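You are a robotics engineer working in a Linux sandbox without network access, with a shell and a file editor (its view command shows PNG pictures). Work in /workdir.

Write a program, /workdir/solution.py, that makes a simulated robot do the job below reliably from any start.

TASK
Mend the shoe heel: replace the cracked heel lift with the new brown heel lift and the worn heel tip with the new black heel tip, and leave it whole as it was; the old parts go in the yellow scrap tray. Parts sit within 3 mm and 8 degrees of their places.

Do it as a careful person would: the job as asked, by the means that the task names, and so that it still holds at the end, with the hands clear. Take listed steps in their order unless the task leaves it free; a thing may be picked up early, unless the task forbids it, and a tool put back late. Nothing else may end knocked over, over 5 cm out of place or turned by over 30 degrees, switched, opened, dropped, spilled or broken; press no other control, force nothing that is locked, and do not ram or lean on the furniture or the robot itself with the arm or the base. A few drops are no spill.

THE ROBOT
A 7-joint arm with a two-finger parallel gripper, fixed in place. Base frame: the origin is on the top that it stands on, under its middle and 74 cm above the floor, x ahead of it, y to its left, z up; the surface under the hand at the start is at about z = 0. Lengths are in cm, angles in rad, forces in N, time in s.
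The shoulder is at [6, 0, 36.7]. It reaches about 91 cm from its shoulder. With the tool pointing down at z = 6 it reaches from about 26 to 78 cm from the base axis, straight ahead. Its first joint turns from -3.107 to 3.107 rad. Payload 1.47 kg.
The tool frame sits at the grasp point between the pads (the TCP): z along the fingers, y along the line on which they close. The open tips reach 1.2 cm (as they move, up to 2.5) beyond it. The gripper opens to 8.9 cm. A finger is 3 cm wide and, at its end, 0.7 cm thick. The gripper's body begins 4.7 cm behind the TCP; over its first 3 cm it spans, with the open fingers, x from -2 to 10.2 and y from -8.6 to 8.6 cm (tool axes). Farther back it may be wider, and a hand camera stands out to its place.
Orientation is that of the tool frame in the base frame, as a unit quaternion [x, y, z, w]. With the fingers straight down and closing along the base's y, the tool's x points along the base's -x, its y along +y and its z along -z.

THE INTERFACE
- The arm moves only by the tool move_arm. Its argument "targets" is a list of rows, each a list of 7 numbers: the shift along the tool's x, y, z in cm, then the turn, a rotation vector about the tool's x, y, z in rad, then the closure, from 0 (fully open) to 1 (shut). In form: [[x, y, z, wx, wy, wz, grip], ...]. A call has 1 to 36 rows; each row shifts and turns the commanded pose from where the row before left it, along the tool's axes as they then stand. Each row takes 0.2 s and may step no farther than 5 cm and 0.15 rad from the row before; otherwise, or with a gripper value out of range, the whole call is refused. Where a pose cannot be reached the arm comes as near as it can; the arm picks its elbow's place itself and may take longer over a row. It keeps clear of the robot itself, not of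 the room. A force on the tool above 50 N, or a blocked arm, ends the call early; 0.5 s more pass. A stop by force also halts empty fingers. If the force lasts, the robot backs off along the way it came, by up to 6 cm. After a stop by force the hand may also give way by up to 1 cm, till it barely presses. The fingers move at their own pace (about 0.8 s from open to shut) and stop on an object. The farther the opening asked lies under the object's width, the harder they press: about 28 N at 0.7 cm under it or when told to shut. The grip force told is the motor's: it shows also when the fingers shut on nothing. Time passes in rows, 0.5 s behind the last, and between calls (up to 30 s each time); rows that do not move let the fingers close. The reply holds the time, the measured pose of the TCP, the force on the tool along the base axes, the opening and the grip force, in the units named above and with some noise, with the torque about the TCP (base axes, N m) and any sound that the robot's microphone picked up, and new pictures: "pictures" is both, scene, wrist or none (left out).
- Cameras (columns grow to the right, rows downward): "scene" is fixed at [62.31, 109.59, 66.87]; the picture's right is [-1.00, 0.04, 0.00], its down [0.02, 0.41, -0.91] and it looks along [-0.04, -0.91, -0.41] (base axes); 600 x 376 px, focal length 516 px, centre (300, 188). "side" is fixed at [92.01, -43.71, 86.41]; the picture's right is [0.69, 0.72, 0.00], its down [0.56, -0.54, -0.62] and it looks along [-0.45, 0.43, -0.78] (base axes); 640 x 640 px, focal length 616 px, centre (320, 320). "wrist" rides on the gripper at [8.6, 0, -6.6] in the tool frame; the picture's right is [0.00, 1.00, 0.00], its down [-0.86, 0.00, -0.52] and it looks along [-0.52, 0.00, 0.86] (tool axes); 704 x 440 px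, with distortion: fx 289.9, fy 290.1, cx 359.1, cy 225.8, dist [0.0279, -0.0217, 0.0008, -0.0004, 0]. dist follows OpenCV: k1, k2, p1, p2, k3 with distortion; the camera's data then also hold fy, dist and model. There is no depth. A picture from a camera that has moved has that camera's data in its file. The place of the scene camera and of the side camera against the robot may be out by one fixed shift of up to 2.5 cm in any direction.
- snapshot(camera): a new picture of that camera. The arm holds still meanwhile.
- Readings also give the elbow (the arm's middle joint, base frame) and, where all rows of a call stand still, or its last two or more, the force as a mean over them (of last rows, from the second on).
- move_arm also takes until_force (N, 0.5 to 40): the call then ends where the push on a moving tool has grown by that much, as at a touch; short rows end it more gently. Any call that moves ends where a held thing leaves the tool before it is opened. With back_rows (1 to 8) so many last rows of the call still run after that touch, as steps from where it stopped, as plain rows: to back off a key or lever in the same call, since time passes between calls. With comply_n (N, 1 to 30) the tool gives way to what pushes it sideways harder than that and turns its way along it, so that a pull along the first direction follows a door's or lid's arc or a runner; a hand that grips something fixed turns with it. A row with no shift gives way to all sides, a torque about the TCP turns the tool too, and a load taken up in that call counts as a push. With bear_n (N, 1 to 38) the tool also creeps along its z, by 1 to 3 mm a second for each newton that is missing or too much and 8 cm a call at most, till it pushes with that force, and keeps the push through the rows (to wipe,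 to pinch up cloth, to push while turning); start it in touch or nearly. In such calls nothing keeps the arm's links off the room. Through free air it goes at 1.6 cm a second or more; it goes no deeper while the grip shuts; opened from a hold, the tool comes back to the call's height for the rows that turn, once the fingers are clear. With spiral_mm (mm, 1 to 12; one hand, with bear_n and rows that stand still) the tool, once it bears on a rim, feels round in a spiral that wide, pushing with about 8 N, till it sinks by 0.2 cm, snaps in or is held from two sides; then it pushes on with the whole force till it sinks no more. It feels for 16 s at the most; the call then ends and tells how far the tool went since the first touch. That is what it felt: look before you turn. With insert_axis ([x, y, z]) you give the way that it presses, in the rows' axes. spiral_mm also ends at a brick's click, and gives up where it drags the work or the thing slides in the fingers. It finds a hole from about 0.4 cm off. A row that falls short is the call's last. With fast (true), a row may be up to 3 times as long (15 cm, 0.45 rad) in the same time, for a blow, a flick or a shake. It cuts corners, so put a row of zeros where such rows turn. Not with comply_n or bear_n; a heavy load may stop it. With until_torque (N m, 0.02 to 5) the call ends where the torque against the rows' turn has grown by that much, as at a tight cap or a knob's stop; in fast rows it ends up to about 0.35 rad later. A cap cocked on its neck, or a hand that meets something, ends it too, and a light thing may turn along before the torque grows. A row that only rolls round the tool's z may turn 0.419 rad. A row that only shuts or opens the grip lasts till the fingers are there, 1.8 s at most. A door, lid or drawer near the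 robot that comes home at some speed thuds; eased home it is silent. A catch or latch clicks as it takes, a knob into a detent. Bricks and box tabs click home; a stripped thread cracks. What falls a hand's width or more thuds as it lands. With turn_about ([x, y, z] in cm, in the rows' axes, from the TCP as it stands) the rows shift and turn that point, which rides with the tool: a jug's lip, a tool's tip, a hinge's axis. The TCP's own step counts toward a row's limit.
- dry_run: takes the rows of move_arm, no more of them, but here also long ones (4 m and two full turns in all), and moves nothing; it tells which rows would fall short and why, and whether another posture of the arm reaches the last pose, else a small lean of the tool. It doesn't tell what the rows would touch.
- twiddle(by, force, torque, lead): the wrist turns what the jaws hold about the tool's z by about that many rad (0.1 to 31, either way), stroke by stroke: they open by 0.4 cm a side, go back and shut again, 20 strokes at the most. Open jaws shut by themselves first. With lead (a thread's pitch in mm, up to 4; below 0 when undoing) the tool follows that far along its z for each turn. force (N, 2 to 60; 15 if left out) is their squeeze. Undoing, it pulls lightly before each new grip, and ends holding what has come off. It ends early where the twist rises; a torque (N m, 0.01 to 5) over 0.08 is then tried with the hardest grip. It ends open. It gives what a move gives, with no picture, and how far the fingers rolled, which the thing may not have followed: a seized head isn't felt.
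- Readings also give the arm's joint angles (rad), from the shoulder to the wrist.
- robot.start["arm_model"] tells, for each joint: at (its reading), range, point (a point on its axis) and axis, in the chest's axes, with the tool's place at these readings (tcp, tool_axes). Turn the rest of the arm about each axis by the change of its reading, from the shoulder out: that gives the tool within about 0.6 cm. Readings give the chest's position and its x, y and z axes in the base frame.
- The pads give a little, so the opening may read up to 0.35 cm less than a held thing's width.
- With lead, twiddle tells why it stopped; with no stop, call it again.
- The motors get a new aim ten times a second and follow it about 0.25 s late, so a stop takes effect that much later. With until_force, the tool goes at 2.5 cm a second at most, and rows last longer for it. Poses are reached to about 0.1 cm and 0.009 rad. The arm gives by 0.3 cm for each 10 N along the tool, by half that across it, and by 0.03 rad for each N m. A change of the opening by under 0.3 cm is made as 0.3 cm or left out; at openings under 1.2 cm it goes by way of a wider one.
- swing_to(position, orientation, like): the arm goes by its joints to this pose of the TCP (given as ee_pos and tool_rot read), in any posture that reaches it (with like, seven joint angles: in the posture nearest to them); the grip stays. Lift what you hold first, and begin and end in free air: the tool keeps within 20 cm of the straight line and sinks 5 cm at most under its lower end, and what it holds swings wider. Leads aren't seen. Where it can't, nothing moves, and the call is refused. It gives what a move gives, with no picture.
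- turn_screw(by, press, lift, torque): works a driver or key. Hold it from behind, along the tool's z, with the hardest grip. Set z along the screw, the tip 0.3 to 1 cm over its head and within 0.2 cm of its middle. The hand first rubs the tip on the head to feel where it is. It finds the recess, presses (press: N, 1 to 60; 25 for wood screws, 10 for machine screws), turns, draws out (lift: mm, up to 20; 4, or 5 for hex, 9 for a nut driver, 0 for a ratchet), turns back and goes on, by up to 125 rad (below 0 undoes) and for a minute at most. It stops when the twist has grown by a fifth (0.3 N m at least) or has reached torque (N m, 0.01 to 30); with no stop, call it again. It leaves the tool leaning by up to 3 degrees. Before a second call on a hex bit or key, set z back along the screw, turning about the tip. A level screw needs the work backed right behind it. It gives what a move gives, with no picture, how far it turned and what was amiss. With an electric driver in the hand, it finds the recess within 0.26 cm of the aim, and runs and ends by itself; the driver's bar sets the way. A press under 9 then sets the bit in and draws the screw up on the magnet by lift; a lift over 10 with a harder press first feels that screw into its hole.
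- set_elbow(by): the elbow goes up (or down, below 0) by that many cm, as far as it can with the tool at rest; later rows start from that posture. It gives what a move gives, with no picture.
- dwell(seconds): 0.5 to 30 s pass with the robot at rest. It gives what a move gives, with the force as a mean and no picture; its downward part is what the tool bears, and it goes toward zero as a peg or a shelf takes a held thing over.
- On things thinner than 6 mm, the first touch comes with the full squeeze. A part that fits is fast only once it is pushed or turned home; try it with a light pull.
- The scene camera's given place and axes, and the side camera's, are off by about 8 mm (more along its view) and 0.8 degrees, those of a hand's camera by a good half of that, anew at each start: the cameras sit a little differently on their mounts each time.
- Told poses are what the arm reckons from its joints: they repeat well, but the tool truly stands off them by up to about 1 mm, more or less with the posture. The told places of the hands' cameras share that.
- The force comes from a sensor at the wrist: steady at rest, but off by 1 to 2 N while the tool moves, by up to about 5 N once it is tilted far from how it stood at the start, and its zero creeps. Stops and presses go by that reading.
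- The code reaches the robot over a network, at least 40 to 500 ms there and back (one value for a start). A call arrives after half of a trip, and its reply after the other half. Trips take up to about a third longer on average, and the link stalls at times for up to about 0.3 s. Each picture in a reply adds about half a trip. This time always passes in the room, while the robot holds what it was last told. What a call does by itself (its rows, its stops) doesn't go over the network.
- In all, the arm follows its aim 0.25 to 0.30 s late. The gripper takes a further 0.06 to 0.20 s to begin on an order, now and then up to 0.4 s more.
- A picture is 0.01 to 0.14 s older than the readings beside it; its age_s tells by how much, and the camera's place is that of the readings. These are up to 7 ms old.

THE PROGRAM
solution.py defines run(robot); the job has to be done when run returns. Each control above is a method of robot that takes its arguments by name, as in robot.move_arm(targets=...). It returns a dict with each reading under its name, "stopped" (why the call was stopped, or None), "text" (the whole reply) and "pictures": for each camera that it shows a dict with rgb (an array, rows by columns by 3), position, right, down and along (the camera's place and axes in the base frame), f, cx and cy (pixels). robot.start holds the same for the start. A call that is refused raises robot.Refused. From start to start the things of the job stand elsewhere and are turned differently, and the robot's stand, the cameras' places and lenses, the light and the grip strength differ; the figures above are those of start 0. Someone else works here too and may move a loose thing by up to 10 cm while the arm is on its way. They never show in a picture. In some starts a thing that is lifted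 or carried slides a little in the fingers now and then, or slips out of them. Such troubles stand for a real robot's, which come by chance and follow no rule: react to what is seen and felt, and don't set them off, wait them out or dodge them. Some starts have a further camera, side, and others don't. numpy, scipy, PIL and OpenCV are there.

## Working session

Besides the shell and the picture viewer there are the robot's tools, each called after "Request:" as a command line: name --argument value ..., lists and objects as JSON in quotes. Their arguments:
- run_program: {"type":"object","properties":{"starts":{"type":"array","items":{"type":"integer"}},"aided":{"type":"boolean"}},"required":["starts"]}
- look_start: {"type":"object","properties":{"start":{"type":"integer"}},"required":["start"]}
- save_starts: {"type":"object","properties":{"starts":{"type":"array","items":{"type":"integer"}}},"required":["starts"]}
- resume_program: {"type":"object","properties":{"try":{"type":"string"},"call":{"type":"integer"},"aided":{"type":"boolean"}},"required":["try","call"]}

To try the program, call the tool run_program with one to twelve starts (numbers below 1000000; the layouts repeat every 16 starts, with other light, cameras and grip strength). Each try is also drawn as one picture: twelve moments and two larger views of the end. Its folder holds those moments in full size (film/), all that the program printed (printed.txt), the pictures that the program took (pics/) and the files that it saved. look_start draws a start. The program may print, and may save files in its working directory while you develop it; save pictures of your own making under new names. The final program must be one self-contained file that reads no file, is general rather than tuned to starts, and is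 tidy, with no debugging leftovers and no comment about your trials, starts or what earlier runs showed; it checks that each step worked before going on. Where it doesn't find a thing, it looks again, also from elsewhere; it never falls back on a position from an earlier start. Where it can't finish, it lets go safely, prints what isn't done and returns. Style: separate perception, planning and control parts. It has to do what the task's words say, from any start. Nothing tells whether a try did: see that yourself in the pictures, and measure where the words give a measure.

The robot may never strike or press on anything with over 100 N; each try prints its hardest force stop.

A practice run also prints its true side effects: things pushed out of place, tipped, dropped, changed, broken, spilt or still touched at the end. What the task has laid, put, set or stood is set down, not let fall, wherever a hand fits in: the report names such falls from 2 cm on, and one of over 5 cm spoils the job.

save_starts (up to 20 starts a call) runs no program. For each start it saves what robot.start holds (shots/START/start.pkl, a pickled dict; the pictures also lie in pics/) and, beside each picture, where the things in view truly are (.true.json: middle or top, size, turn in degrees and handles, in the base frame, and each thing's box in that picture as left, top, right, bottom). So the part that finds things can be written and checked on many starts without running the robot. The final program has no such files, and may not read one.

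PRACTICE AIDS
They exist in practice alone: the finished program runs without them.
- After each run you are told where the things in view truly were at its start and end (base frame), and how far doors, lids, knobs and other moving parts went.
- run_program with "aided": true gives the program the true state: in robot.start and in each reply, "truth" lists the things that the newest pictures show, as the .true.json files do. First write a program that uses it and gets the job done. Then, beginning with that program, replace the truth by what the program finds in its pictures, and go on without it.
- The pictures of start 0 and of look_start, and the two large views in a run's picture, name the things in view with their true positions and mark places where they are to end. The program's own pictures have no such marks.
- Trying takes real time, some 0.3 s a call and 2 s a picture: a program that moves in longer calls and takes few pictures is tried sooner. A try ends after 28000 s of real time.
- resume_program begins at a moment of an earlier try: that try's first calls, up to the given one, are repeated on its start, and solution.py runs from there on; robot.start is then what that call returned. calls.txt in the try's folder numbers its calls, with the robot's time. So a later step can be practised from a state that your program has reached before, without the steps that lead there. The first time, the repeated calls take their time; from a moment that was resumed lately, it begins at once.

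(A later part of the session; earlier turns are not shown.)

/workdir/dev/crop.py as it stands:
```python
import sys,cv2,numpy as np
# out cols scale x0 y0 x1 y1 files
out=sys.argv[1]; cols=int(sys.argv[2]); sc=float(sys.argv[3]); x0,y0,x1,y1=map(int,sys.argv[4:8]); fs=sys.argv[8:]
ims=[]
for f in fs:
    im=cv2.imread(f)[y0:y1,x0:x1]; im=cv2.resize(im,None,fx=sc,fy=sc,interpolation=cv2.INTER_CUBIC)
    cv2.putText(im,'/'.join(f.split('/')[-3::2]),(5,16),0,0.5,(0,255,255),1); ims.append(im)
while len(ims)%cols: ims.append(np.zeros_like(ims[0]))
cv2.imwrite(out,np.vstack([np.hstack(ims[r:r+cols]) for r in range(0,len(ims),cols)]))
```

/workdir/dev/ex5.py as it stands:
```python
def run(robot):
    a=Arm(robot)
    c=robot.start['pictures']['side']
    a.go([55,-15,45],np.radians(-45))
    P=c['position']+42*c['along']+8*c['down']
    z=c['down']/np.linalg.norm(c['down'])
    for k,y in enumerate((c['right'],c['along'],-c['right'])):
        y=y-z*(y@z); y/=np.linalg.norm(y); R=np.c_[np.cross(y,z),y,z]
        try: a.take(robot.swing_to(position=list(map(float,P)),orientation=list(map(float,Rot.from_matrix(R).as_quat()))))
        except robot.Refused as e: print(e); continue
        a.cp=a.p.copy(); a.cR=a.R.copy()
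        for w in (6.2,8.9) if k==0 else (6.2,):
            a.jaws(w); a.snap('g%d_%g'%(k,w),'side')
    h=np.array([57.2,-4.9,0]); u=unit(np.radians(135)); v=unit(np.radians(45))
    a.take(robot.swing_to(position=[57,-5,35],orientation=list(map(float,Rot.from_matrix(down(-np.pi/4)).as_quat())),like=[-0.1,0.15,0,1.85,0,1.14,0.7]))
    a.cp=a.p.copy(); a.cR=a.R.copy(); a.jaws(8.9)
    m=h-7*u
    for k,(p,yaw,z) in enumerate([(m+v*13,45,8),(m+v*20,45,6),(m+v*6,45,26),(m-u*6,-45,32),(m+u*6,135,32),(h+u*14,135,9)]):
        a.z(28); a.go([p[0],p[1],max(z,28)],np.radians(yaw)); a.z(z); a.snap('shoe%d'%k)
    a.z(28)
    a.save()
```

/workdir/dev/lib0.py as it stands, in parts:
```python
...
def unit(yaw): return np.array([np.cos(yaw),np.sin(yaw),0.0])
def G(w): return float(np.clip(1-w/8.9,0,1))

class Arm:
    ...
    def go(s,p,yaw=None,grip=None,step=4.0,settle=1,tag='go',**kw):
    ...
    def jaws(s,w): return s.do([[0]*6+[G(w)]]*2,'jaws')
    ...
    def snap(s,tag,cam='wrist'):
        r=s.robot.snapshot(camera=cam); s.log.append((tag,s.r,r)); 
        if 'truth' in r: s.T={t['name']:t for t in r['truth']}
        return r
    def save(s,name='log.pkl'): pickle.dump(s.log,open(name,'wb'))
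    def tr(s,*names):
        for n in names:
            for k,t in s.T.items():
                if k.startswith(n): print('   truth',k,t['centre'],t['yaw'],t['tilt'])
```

View /workdir/view/a.png

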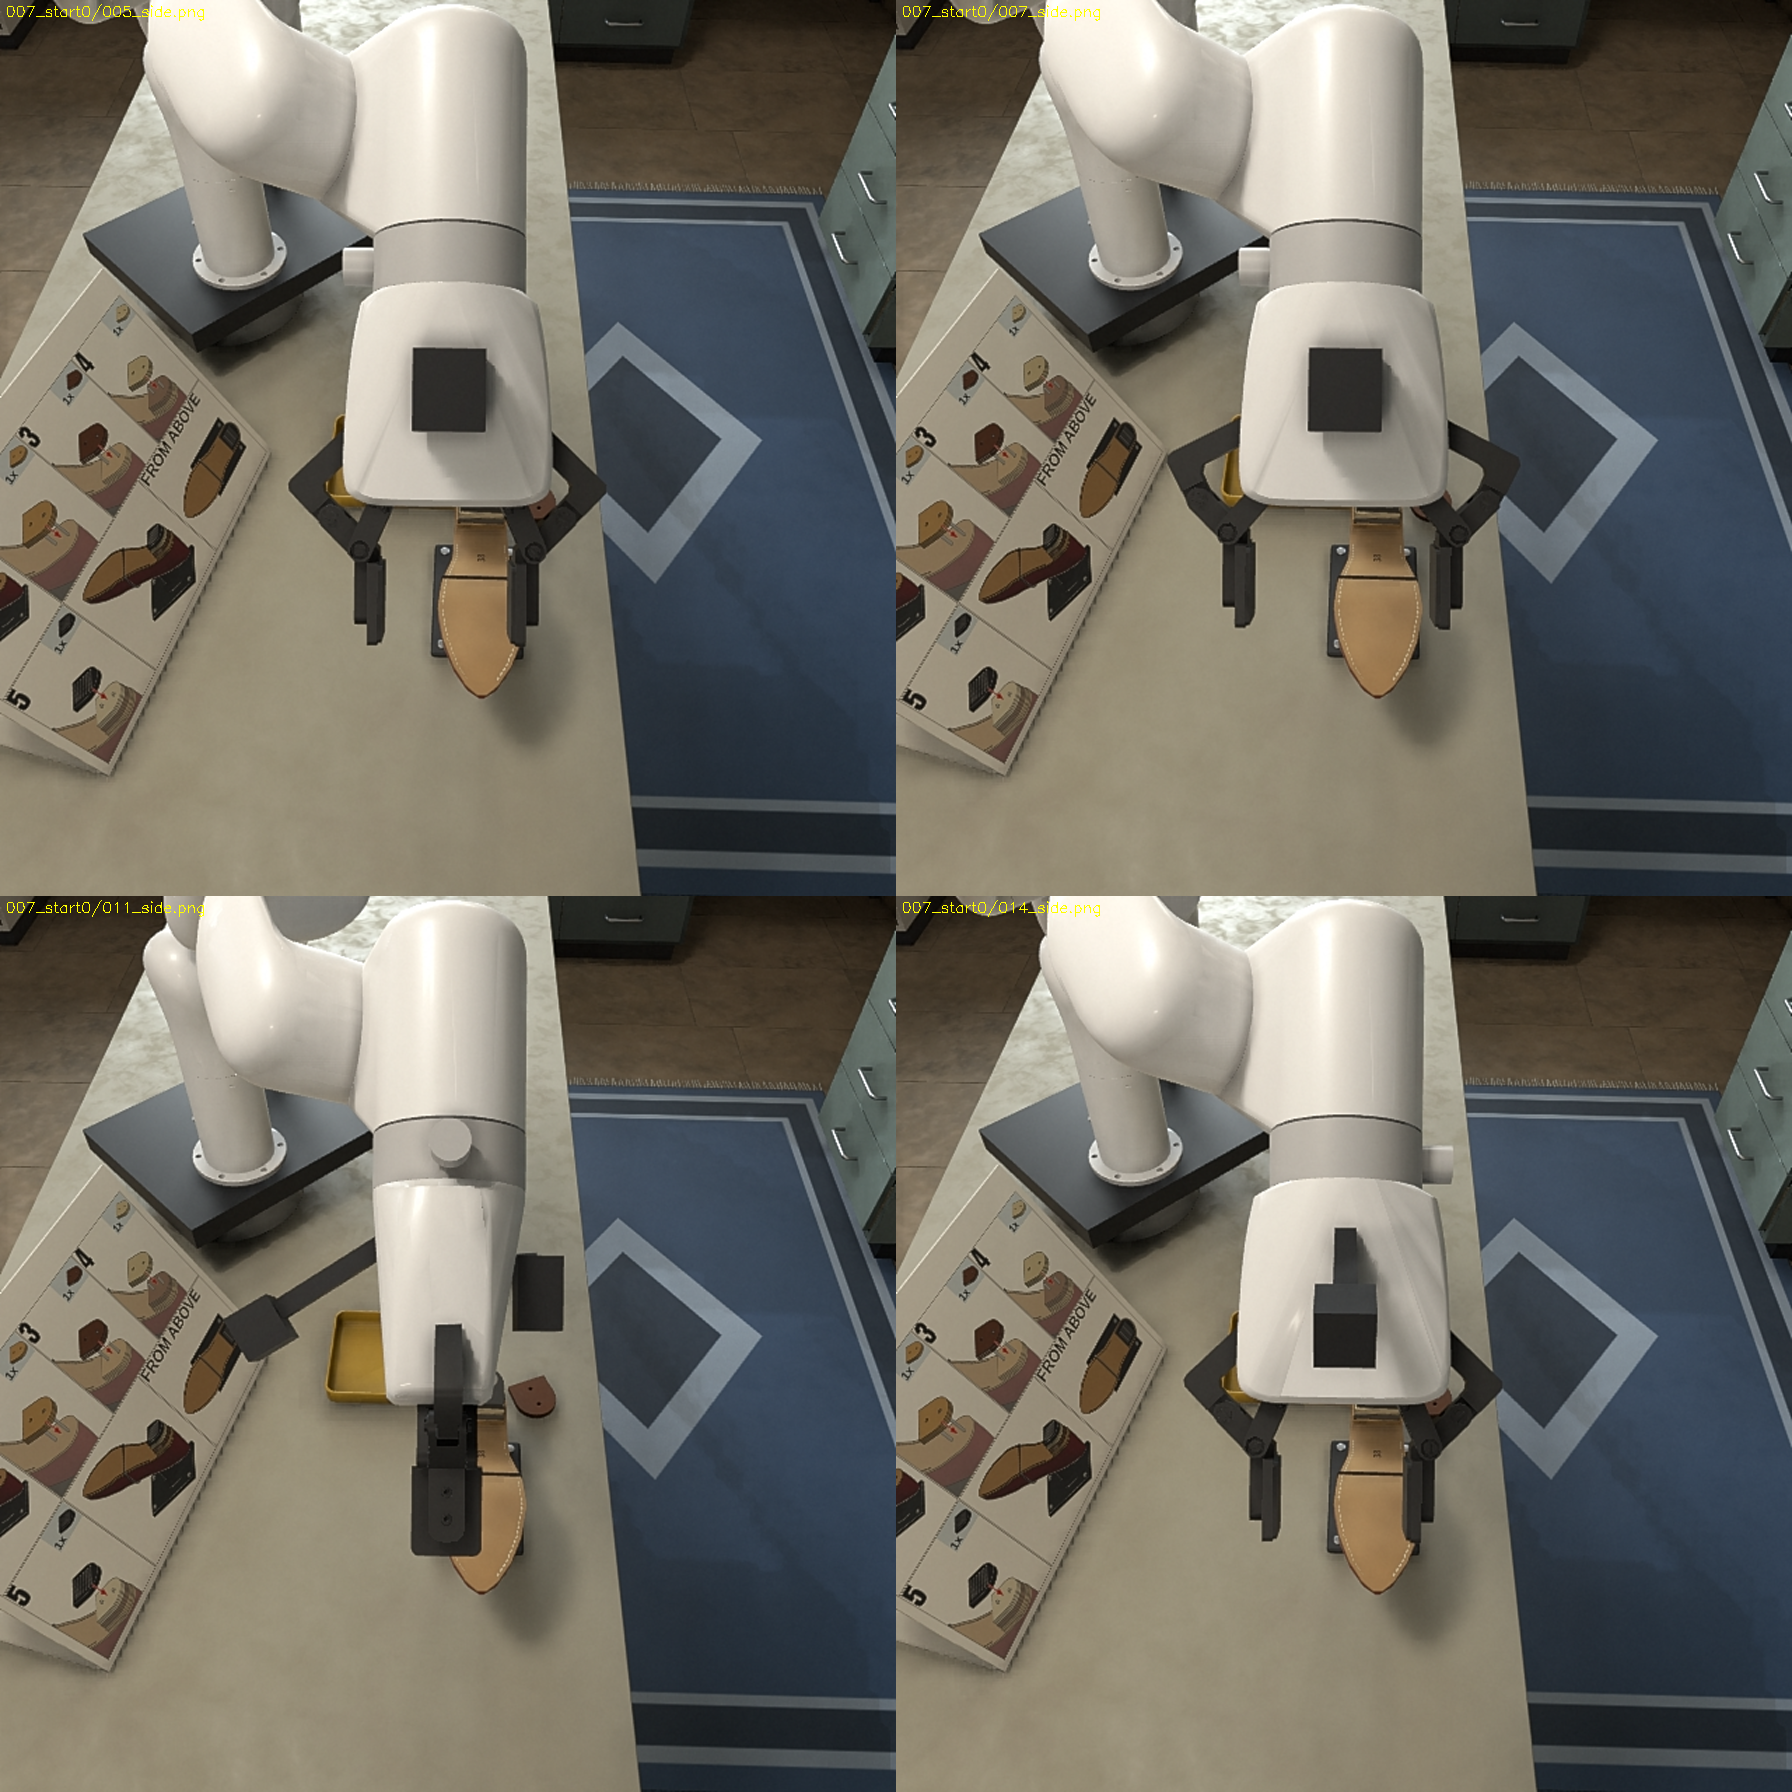

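View /workdir/view/b.png

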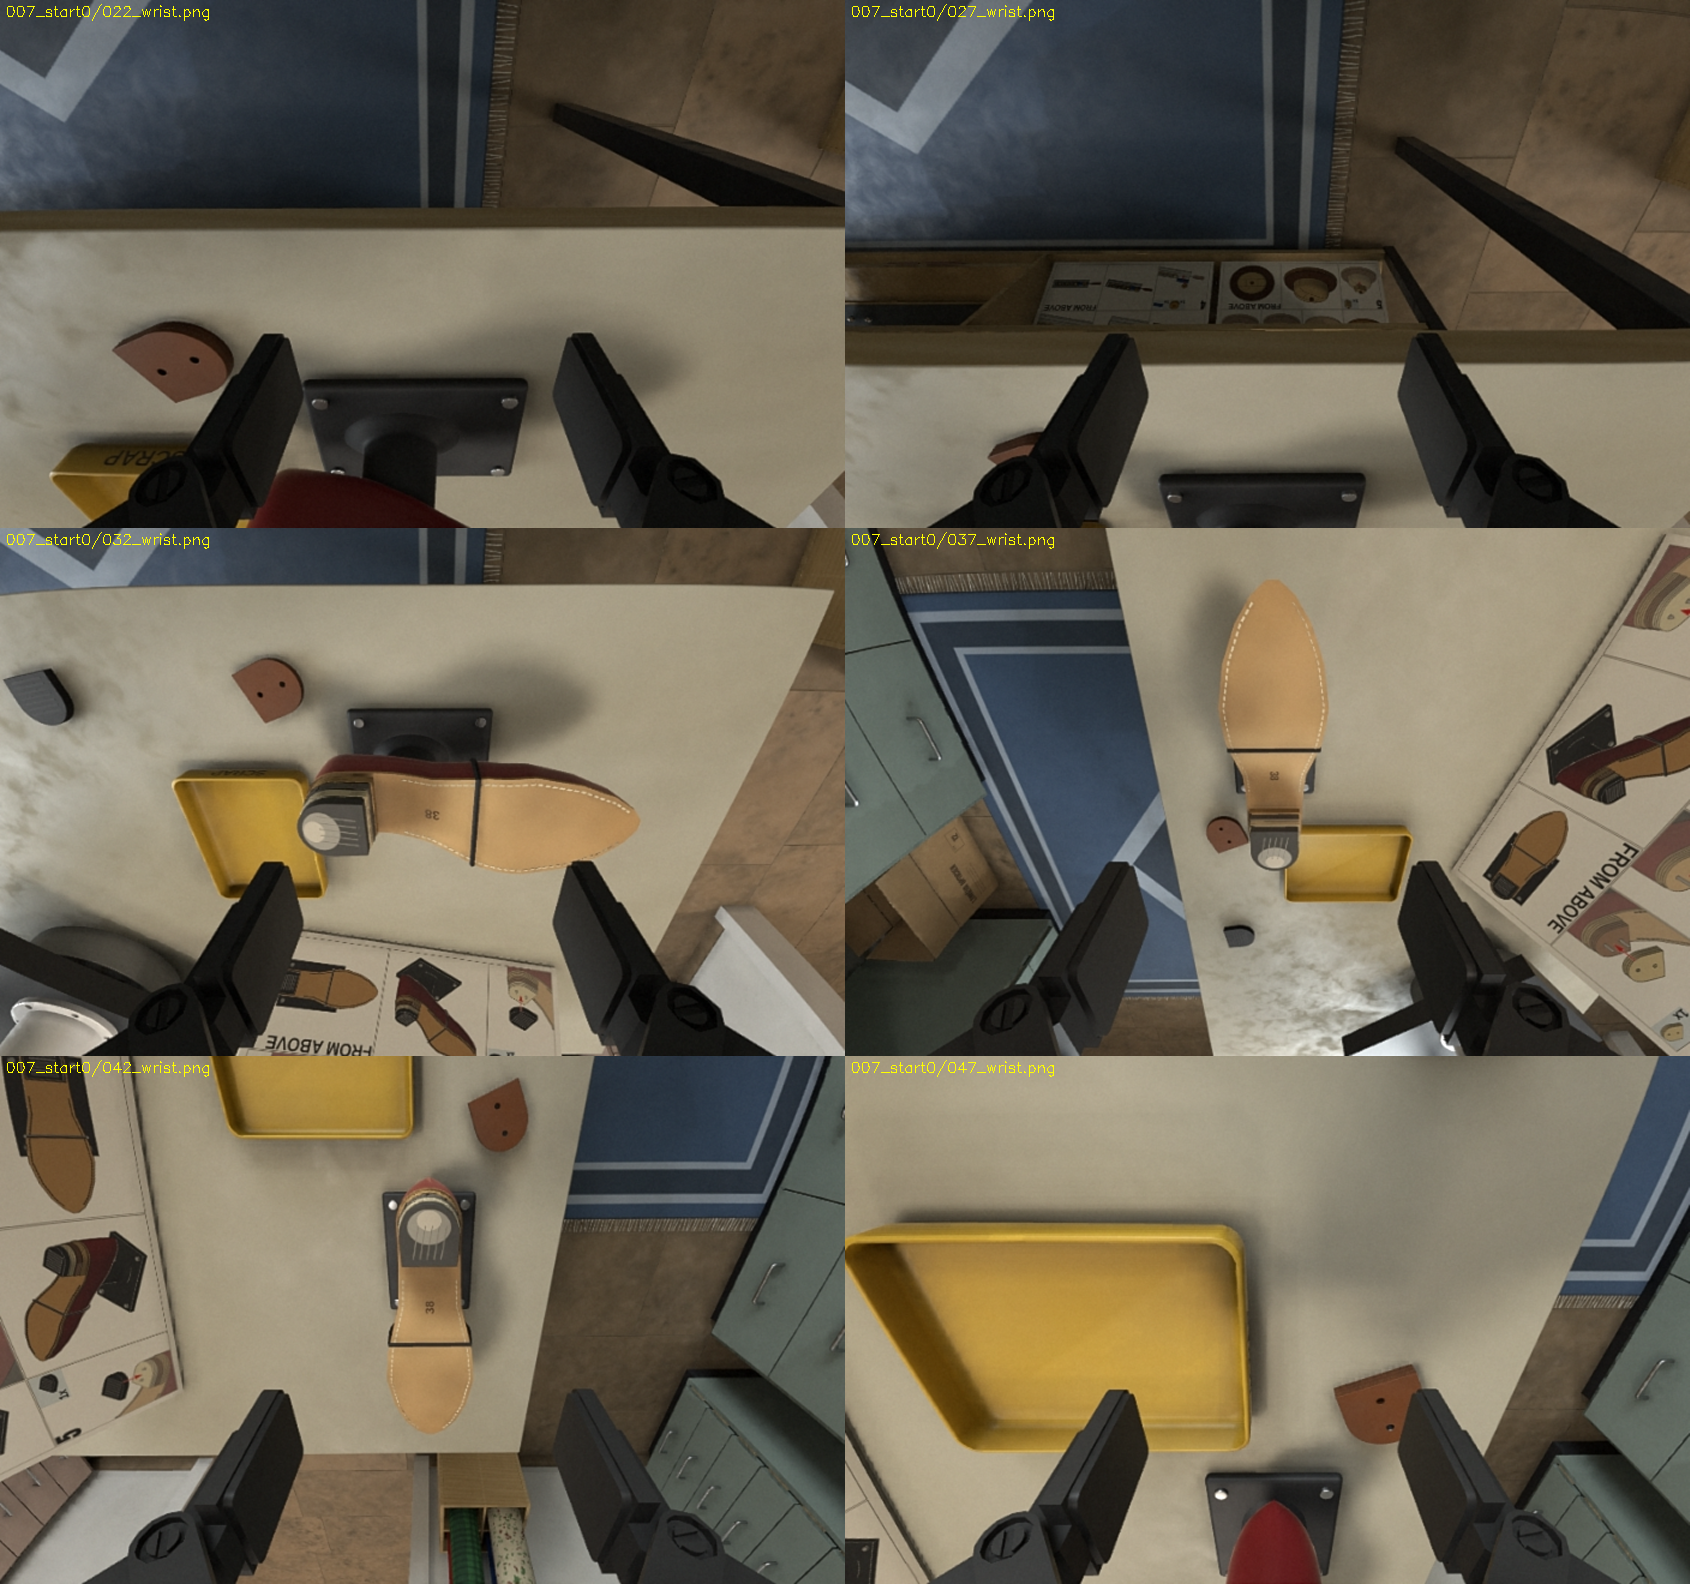

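```bash
cd /workdir; cat > dev/cam.py <<'EOF'
import numpy as np, cv2, json, pickle
class Cam:
    def __init__(s,d,rgb=None):
        s.rgb=d.get('rgb',rgb); s.p=np.array(d['position'],float); s.R=np.c_[d['right'],d['down'],d['along']]
        s.K=np.array([[d['f'],0,d['cx']],[0,d.get('fy',d['f']),d['cy']],[0,0,1.]]); s.dist=np.array(d.get('dist',np.zeros(5)),float)
    @staticmethod
    def load(f):
        return Cam(json.load(open(f.replace('.png','.json'))),cv2.imread(f)[...,::-1].copy())
    def proj(s,P):
        Q=(np.asarray(P,float).reshape(-1,3)-s.p)@s.R
        return cv2.projectPoints(Q,np.zeros(3),np.zeros(3),s.K,s.dist)[0].reshape(-1,2)
    def ray(s,uv):
        n=cv2.undistortPoints(np.array(uv,float).reshape(-1,1,2),s.K,s.dist).reshape(-1,2)
        d=np.c_[n,np.ones(len(n))]@s.R.T; return d/np.linalg.norm(d,axis=1,keepdims=True)
    def onz(s,uv,z):
        d=s.ray(uv); return s.p+d*((z-s.p[2])/d[:,2:3])
def tri(obs):
    A=np.zeros((3,3));b=np.zeros(3)
    for c,uv in obs:
        d=c.ray(uv)[0];M=np.eye(3)-np.outer(d,d);A+=M;b+=M@c.p
    X=np.linalg.solve(A,b); return X,[np.round(c.proj(X)[0]-uv,1) for c,uv in obs]
EOF
python3 - <<'EOF'
import sys; sys.path.insert(0,'dev')
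from cam import *
C={k:Cam.load(f'runs/007_start0/pics/0{k}_wrist.png') for k in (22,27,32,37,42,47)}
off={22:(0,0),27:(845,0),32:(0,528),37:(845,528),42:(0,1056),47:(845,1056)}
h=np.array([57.2,-4.87,0]);a=np.radians(135);Rh=np.array([[np.cos(a),-np.sin(a),0],[np.sin(a),np.cos(a),0],[0,0,1]])
def T(name,*o):
    X,e=tri([(C[k],(np.array(uv)-off[k])/1.2) for k,uv in o]); print(name,np.round((X-h)@Rh,2),e)
T('toe',(32,(640,821)),(37,(1273,580)),(42,(432,1433)))
T('strap1',(32,(477,775)),(37,(1227,750)),(42,(471,1345)))
T('strap2',(32,(473,865)),(37,(1321,750)),(42,(389,1345)))
T('38',(32,(433,815)),(37,(1274,776)),(42,(430,1307)))
T('screwA',(22,(320,403)),(32,(359,722)),(47,(1326,1492)),(42,(468,1204)))
T('screwB',(22,(510,403)),(32,(483,722)),(27,(1350,497)))
T('screwC',(22,(338,471)),(47,(1221,1494)),(42,(392,1204)))
T('plate corner',(22,(304,380)),(32,(347,709)),(47,(1342,1472)))
T('plate corner2',(22,(528,379)),(32,(493,709)),(27,(1366,474)))
T('cup',(47,(1275,1501)),(42,(429,1178)))
T('worn centre',(32,(316,831)),(37,(1275,862)),(42,(428,1220)))
T('hole1',(22,(194,360)),(32,(282,685)),(42,(504,1132)),(47,(1390,1427)))
T('hole2',(22,(162,372)),(32,(260,694)),(42,(497,1106)),(47,(1382,1401)))
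# side silhouettes from the fixed cameras on the shoe's middle plane
ims=[]
for s,cam in ((8,'side'),(6,'scene'),(5,'scene'),(13,'side')):
    st=pickle.load(open(f'shots/{s}/start.pkl','rb')); c=Cam(st['pictures'][cam])
    t=[t for t in json.load(open(f'shots/{s}/pics/000_{cam}.true.json'))['things'] if t['name'].startswith('worn')][0]
    a=np.radians(t['yaw']);u=np.array([np.cos(a),np.sin(a),0])
    X,Z=np.meshgrid(np.arange(-26,8,0.04),np.arange(20,-2,-0.04))
    P=np.array([*t['centre'][:2],0])+X[...,None]*u+Z[...,None]*np.array([0,0,1])
    m=c.proj(P).reshape(*X.shape,2).astype(np.float32)
    im=cv2.remap(c.rgb,m,None,cv2.INTER_CUBIC)[...,::-1].copy()
    for x in range(-25,8,5): cv2.line(im,(int((x+26)*25),0),(int((x+26)*25),600),(0,255,0),1); cv2.putText(im,str(x),(int((x+26)*25),15),0,0.5,(0,255,255))
    for z in range(0,20,5): cv2.line(im,(0,int((20-z)*25)),(900,int((20-z)*25)),(0,255,0),1)
    ims.append(im)
cv2.imwrite('view/a.png',np.vstack([np.hstack(ims[:2]),np.hstack(ims[2:])]))
EOF
```

```text
toe [-21.96  -0.04  11.88] [array([0.6, 1.4]), array([ 0.5, -0.7]), array([ 1. , -0.9])]
strap1 [-10.19  -3.82  12.04] [array([2.5, 1.9]), array([1.6, 0.2]), array([ 2.5, -1.7])]
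strap2 [-10.22   3.83  12.14] [array([0.6, 0.6]), array([1.1, 0.1]), array([ 1.3, -0.7])]
38 [-7.11  0.02 10.77] [array([ 0.4, -0.1]), array([1.7, 0.2]), array([ 1.6, -0.1])]
screwA [-0.19 -3.69  0.43] [array([ 0., -0.]), array([ 1.1, -0.1]), array([1.7, 1.1]), array([-1.1, -1.4])]
screwB [-11.82  -3.61   0.37] [array([ 0.6, -0.2]), array([-0.3,  0.1]), array([-0.2,  0.1])]
screwC [-0.28  4.03  0.34] [array([1. , 1.4]), array([-0.9, -0.9]), array([ 1.2, -0.5])]
plate corner [ 1.   -4.68 -0.43] [array([-1.8,  0.4]), array([ 1.1, -0.2]), array([-0.3, -0.1])]
plate corner2 [-12.94  -4.58  -0.61] [array([-0.4,  0.1]), array([ 0.7, -0.1]), array([-0.6, -0. ])]
cup [2.53 0.16 2.75] [array([-1.1,  0. ]), array([ 0.7, -0. ])]
worn centre [ 1.15  0.06 12.8 ] [array([-0.1,  0.7]), array([ 1.5, -0.4]), array([ 2.5, -0.3])]
hole1 [ 6.34 -7.05  0.3 ] [array([0.2, 1.6]), array([1.5, 0.1]), array([ 1. , -1.4]), array([ 0.1, -0.4])]
hole2 [ 8.47 -6.21  0.33] [array([-0. ,  0.9]), array([1.9, 0.5]), array([ 1.3, -1.9]), array([-0.1,  0.1])]
```

View /workdir/view/a.png

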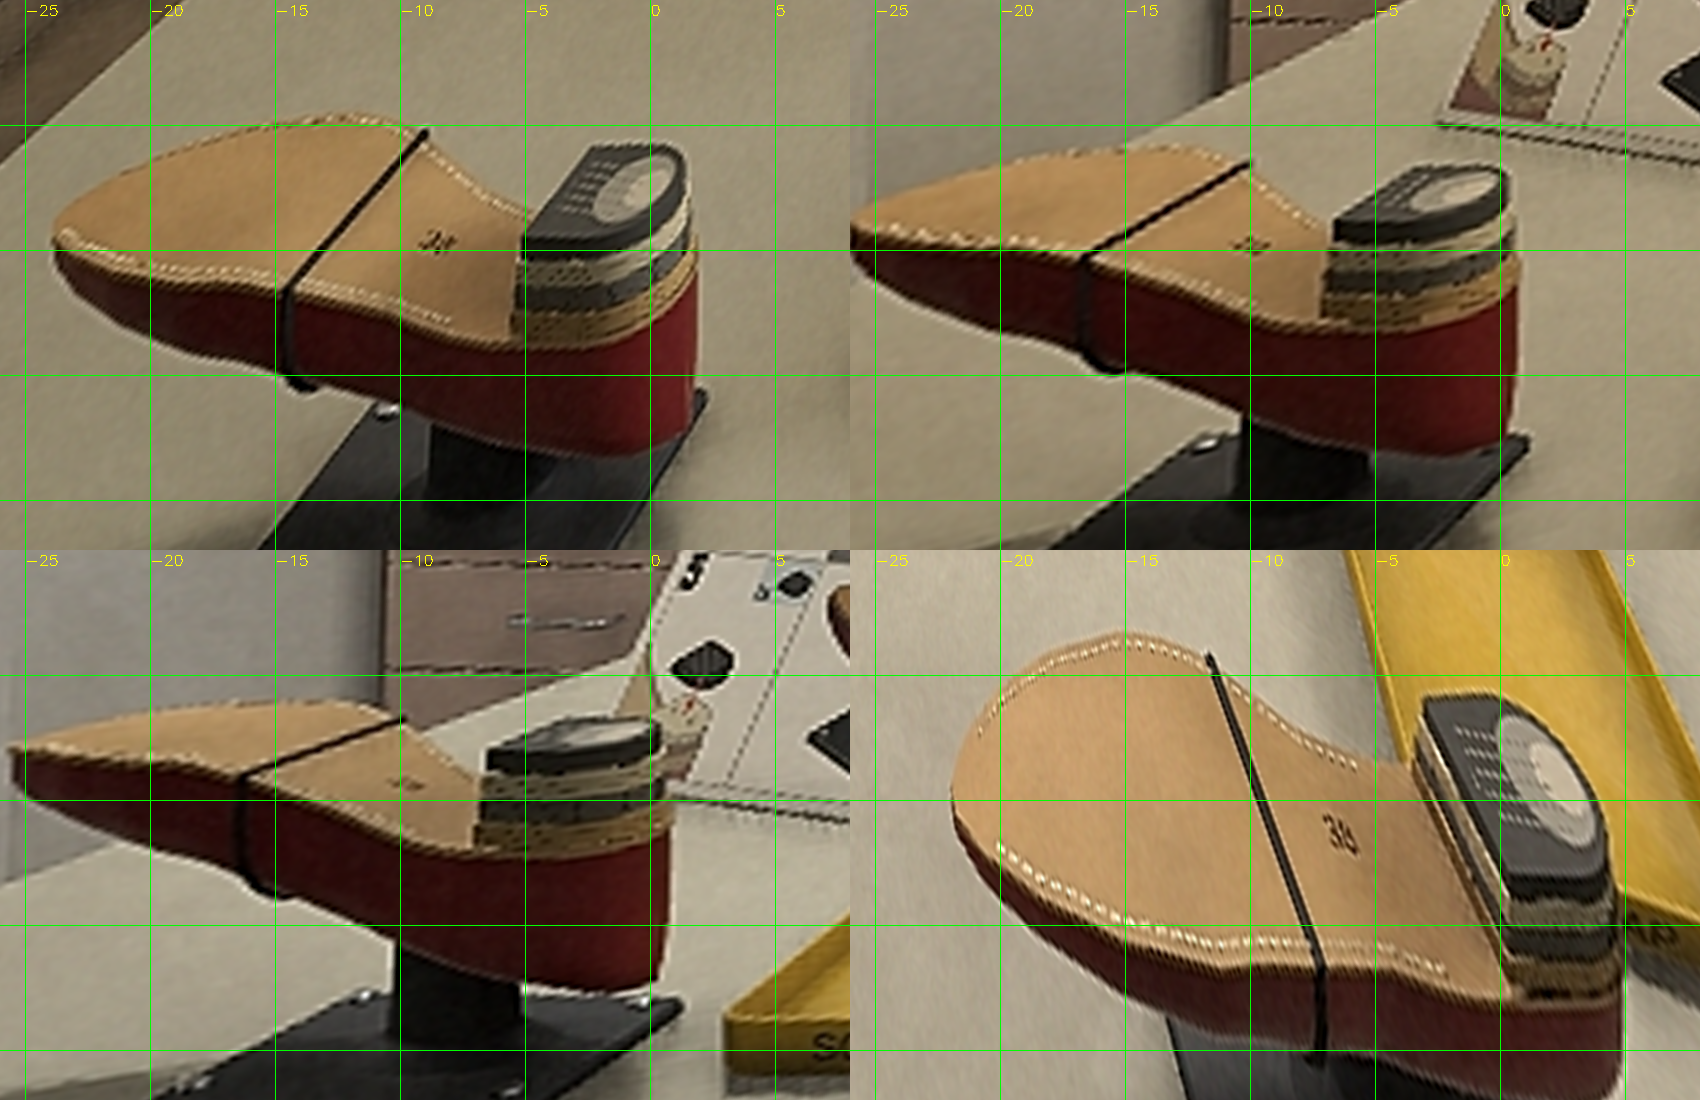

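```bash
cd /workdir; cat > dev/ex6.py <<'EOF'
def run(robot):
    a=Arm(robot,G(6.2))
    h=np.array([57.2,-4.87,0]); yaw=np.radians(135); u=unit(yaw); v=unit(yaw+np.pi/2); Y=yaw+np.pi
    c=h-u*0.7
    def pick(p,th,name):
        th=np.radians(th); q=np.array([*p,0])-0.7*unit(th)
        a.z(22); a.go([q[0],q[1],22],th+np.pi,grip=G(6.2)); a.z(6); a.snap(name+' above'); a.z(2.55,step=1); a.snap(name+' around'); a.jaws(3.9); a.z(6,step=1); a.snap(name+' held'); a.z(22)
        a.go([c[0],c[1],22],Y); a.z(17); a.snap(name+' over')
    def trial(dx,dy,foot,F=8):
        p=c+u*dx+v*dy
        a.go([p[0],p[1],12.9+2.55+0.3]); a.z(foot+2.55-0.4,step=0.1,until_force=F,tag='INS %g %g rel'%(dx,dy))
        print('   part foot above seat',round(a.p[2]-2.55-foot,2))
    pick((57.0,5.2),-22,'brown')
    for d in [(0.1,0),(0.2,0),(0.3,0),(-0.1,0),(-0.2,0),(-0.3,0),(0,0.1),(0,0.2),(0,0.3),(0,-0.2),(0,-0.3)]:
        trial(*d,10.5); a.z(16.2,step=1); a.snap('after')
    trial(0,0,10.5); a.snap('seated'); a.jaws(6.2); a.snap('released'); a.tr('brown')
    pick((46.5,13.4),135,'cream')
    trial(0,0,11.4); a.snap('seated'); a.jaws(6.2); a.snap('released'); a.tr('brown','cream')
    pick((40.9,20.0),-127,'black')
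    a.save()
EOF
cat dev/lib0.py dev/ex6.py > solution.py
```

```text
(no output)
```

Request:
resume_program --try "runs/006_start0" --call 77 --aided true

```text
start 0: the program ran to its end; ended at 254 s after 93 calls; force stops 0; side effects: heel new tip is still touched; picture: runs/008_start0/film.png
truly, at the start (base frame, cm): beige heel lift middle [57.2, -4.9, 10.1], turned 135.0 degrees; brown heel lift middle [57.0, 5.2, 0.5], turned -22.0 degrees; cream heel lift middle [57.2, -4.9, 11.9], turned 135.0 degrees; black heel tip middle [40.9, 20.0, 0.5], turned -127.0 degrees; cracked heel lift middle [57.2, -4.9, 11.0], turned 135.0 degrees; worn heel tip middle [57.2, -4.9, 12.8], turned 135.0 degrees; heel scrap top [41.5, -3.0, 0.4], turned 135.0 degrees; leaflet middle [31.4, -36.1, 13.3], turned 122.0 degrees; yellow scrap tray middle [41.5, -3.0, 1.3], turned 135.0 degrees
truly, at the end (base frame, cm): beige heel lift middle [57.2, -4.9, 10.1], turned 135.0 degrees; brown heel lift middle [57.2, -4.8, 11.0], turned 135.0 degrees; cream heel lift middle [57.3, -4.9, 11.9], turned 135.0 degrees; black heel tip middle [57.2, -4.9, 14.8], turned 136.0 degrees; cracked heel lift middle [44.2, 0.7, 0.9], turned 135.0 degrees; worn heel tip middle [38.5, -5.1, 0.9], turned 135.0 degrees; heel scrap top [41.7, -2.8, 0.4], turned 135.0 degrees; yellow scrap tray middle [41.7, -2.8, 1.3], turned 135.0 degrees; leaflet middle [31.4, -36.1, 13.3], turned 122.0 degrees
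0.01] rot [ 0.004 -0.002 -0.   ] F [0.2, 0.1, -0.1] M [-0.02, 0.02, 0.0] open 4.84 22.9 stop None []
go t 224.2 p [47.   12.92 22.06] err [-0.03 -0.02  0.06] rot [ 0.002 -0.001 -0.   ] F [-0.4, 0.4, -0.3] M [-0.06, -0.05, -0.01] open 4.84 23.6 stop None []
go t 226.2 p [57.71 -5.41 22.01] err [ 0.02 -0.05  0.01] rot [ 0.002 -0.001 -0.   ] F [0.0, 0.5, -0.3] M [-0.08, 0.0, 0.0] open 4.84 22.8 stop None []
go t 227.4 p [57.65 -5.35 17.01] err [-0.04  0.01  0.01] rot [ 0.002 -0.001 -0.   ] F [-0.2, 0.2, -0.2] M [-0.02, -0.03, 0.0] open 4.84 23.2 stop None []
go t 228.6 p [57.69 -5.39 15.75] err [-0.   -0.03  0.  ] rot [ 0.002 -0.001 -0.   ] F [-0.2, 0.4, 0.0] M [-0.08, -0.03, 0.0] open 4.84 22.8 stop None []
INS 0 0 rel t 233.8 p [57.75 -5.37 13.99] err [ 0.06 -0.01  0.44] rot [ 0.002 -0.001 -0.   ] F [-0.2, 0.1, 0.5] M [-0.04, 0.02, 0.0] open 4.84 23.0 stop stopped in row 23: the force on the tool changed by as much as was asked; the commanded po []
   part foot above seat 0.04
jaws t 235.2 p [57.76 -5.38 13.98]  F [0.0, 0.2, -0.1] M [-0.05, 0.0, 0.0] open 6.2 0.2 stop None []
   truth brown heel lift [57.2, -4.8, 11.0] 135.0 0
   truth cream heel lift [57.3, -4.9, 11.9] 135.0 0
go t 236.8 p [57.73 -5.39 21.98] err [ 0.04 -0.03 -0.02] rot [ 0.002 -0.001 -0.   ] F [0.2, 0.1, -0.3] M [-0.01, 0.04, -0.01] open 6.23 0.1 stop None []
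go t 240.2 p [41.36 20.56 22.06] err [0.04 0.   0.06] rot [ 0.001 -0.002  0.004] F [0.1, 0.4, 0.0] M [-0.06, 0.02, -0.01] open 6.23 0.1 stop None []
go t 241.8 p [41.37 20.52  6.04] err [ 0.05 -0.04  0.04] rot [0.002 0.001 0.001] F [0.0, 0.6, -0.2] M [-0.1, 0.0, 0.0] open 6.23 0.1 stop None []
go t 243.6 p [41.41 20.62  2.57] err [0.09 0.06 0.02] rot [ 0.001 -0.002  0.001] F [-0.5, 0.2, -0.2] M [-0.03, -0.06, -0.01] open 6.23 0.1 stop None []
jaws t 245.6 p [41.39 20.62  2.61]  F [-0.4, 0.0, 0.1] M [-0.02, -0.04, -0.01] open 4.4 14.6 stop None []
go t 247.2 p [41.35 20.58  6.06] err [0.03 0.02 0.06] rot [0.002 0.001 0.001] F [-0.1, 0.3, -0.3] M [-0.05, -0.01, 0.0] open 4.4 15.0 stop None []
go t 249.0 p [41.38 20.59 22.1 ] err [0.06 0.03 0.1 ] rot [0.002 0.001 0.001] F [-0.2, 0.2, -0.5] M [-0.04, -0.02, -0.01] open 4.4 15.3 stop None []
go t 252.4 p [57.8  -5.42 22.05] err [ 0.11 -0.06  0.05] rot [ 0.002 -0.005  0.001] F [-0.1, 0.3, -0.2] M [-0.06, -0.01, 0.0] open 4.4 15.7 stop None []
go t 253.6 p [57.73 -5.41 16.95] err [ 0.02 -0.05 -0.05] rot [0.003 0.001 0.001] F [-0.5, 0.3, 0.0] M [-0.05, -0.08, 0.0] open 4.4 15.5 stop None []
```

```bash
cd /workdir; d=$(ls -d runs/* | tail -1); cat $d/printed.txt | grep -v "^go" | sed 's/rot \[[^]]*\]//; s/stopped in row.*asked//' | cut -c1-170; tail -2 $d/calls.txt; python3 dev/crop.py view/a.png 6 1.6 260 160 460 380 $(ls $d/pics/*_wrist.png | tail -n +2)
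```

```text
jaws t 104.0 p [56.41  5.52  2.55]  F [-0.4, 0.4, 0.3] M [-0.06, -0.02, 0.0] open 4.99 28.0 stop None []
INS 0.1 0 rel t 122.9 p [57.72 -5.29 13.04] err [0.1  0.   0.39]  F [-0.9, 0.3, 0.9] M [-0.05, -0.1, 0.0] open 4.99 27.8 stop ; the commanded po []
   part foot above seat -0.01
INS 0.2 0 rel t 132.8 p [57.7  -5.28 13.03] err [ 0.13 -0.06  0.38]  F [0.5, -0.6, 0.6] M [-0.05, -0.04, -0.01] open 4.99 27.9 stop ; the commanded po []
   part foot above seat -0.02
INS 0.3 0 rel t 142.7 p [57.63 -5.35 13.06] err [ 0.14 -0.18  0.41]  F [0.6, -0.2, 0.8] M [-0.02, -0.08, -0.01] open 4.99 28.1 stop ; the commanded po []
   part foot above seat 0.01
INS -0.1 0 rel t 152.1 p [57.75 -5.4  13.06] err [-0.03  0.04  0.41]  F [-1.0, 0.9, 0.4] M [-0.04, 0.0, 0.01] open 4.99 27.8 stop ; the commanded po []
   part foot above seat 0.01
INS -0.2 0 rel t 157.5 p [57.95 -5.62 15.33] err [ 0.11 -0.11  2.68]  F [0.1, 0.2, 0.4] M [-0.02, -0.01, 0.0] open 4.99 27.8 stop ; the commanded po []
   part foot above seat 2.28
INS -0.3 0 rel t 162.4 p [57.98 -5.61 15.34] err [ 0.07 -0.03  2.69]  F [0.0, 0.2, 0.5] M [-0.01, -0.02, 0.01] open 4.99 27.2 stop ; the commanded po []
   part foot above seat 2.29
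INS 0 0.1 rel t 171.5 p [57.74 -5.43 13.05] err [0.12 0.01 0.4 ]  F [0.4, 1.0, 0.6] M [-0.02, 0.01, 0.0] open 4.99 27.7 stop ; the commanded po []
   part foot above seat 0.0
INS 0 0.2 rel t 181.4 p [57.7  -5.45 13.04] err [0.15 0.06 0.39]  F [0.8, 1.1, 0.9] M [0.02, -0.01, -0.02] open 4.99 28.3 stop ; the commanded po []
   part foot above seat -0.01
INS 0 0.3 rel t 191.2 p [57.64 -5.37 13.04] err [0.16 0.21 0.39]  F [0.4, 0.9, 1.0] M [0.0, -0.05, -0.02] open 4.99 27.6 stop ; the commanded po []
   part foot above seat -0.01
INS 0 -0.2 rel t 196.6 p [57.94 -5.14 15.34] err [0.07 0.08 2.69]  F [-0.1, 0.2, 0.4] M [-0.02, 0.02, 0.01] open 4.99 28.1 stop ; the commanded po []
   part foot above seat 2.29
INS 0 -0.3 rel t 201.6 p [58.04 -5.07 15.33] err [0.13 0.08 2.68]  F [0.2, 0.3, -0.1] M [-0.04, 0.05, 0.0] open 4.99 27.5 stop ; the commanded po []
   part foot above seat 2.28
INS 0 0 rel t 210.7 p [57.72 -5.29 13.02] err [0.03 0.07 0.37]  F [-0.4, 0.2, 0.6] M [-0.04, -0.04, 0.0] open 4.99 28.0 stop ; the commanded po []
   part foot above seat -0.03
jaws t 212.3 p [57.72 -5.28 13.02]  F [-0.3, 0.2, 0.0] M [-0.05, -0.04, 0.01] open 6.2 0.0 stop None []
   truth brown heel lift [57.2, -4.8, 11.0] 135.0 0
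jaws t 220.8 p [47.03 13.01  2.61]  F [-0.1, -0.1, 0.3] M [0.03, 0.0, 0.0] open 4.84 22.5 stop None []
INS 0 0 rel t 233.8 p [57.75 -5.37 13.99] err [ 0.06 -0.01  0.44]  F [-0.2, 0.1, 0.5] M [-0.04, 0.02, 0.0] open 4.84 23.0 stop ; the commanded po []
   part foot above seat 0.04
jaws t 235.2 p [57.76 -5.38 13.98]  F [0.0, 0.2, -0.1] M [-0.05, 0.0, 0.0] open 6.2 0.2 stop None []
   truth brown heel lift [57.2, -4.8, 11.0] 135.0 0
   truth cream heel lift [57.3, -4.9, 11.9] 135.0 0
jaws t 245.6 p [41.39 20.62  2.61]  F [-0.4, 0.0, 0.1] M [-0.02, -0.04, -0.01] open 4.4 14.6 stop None []
169 253.6 s move_arm
170 253.7 s snapshot
```

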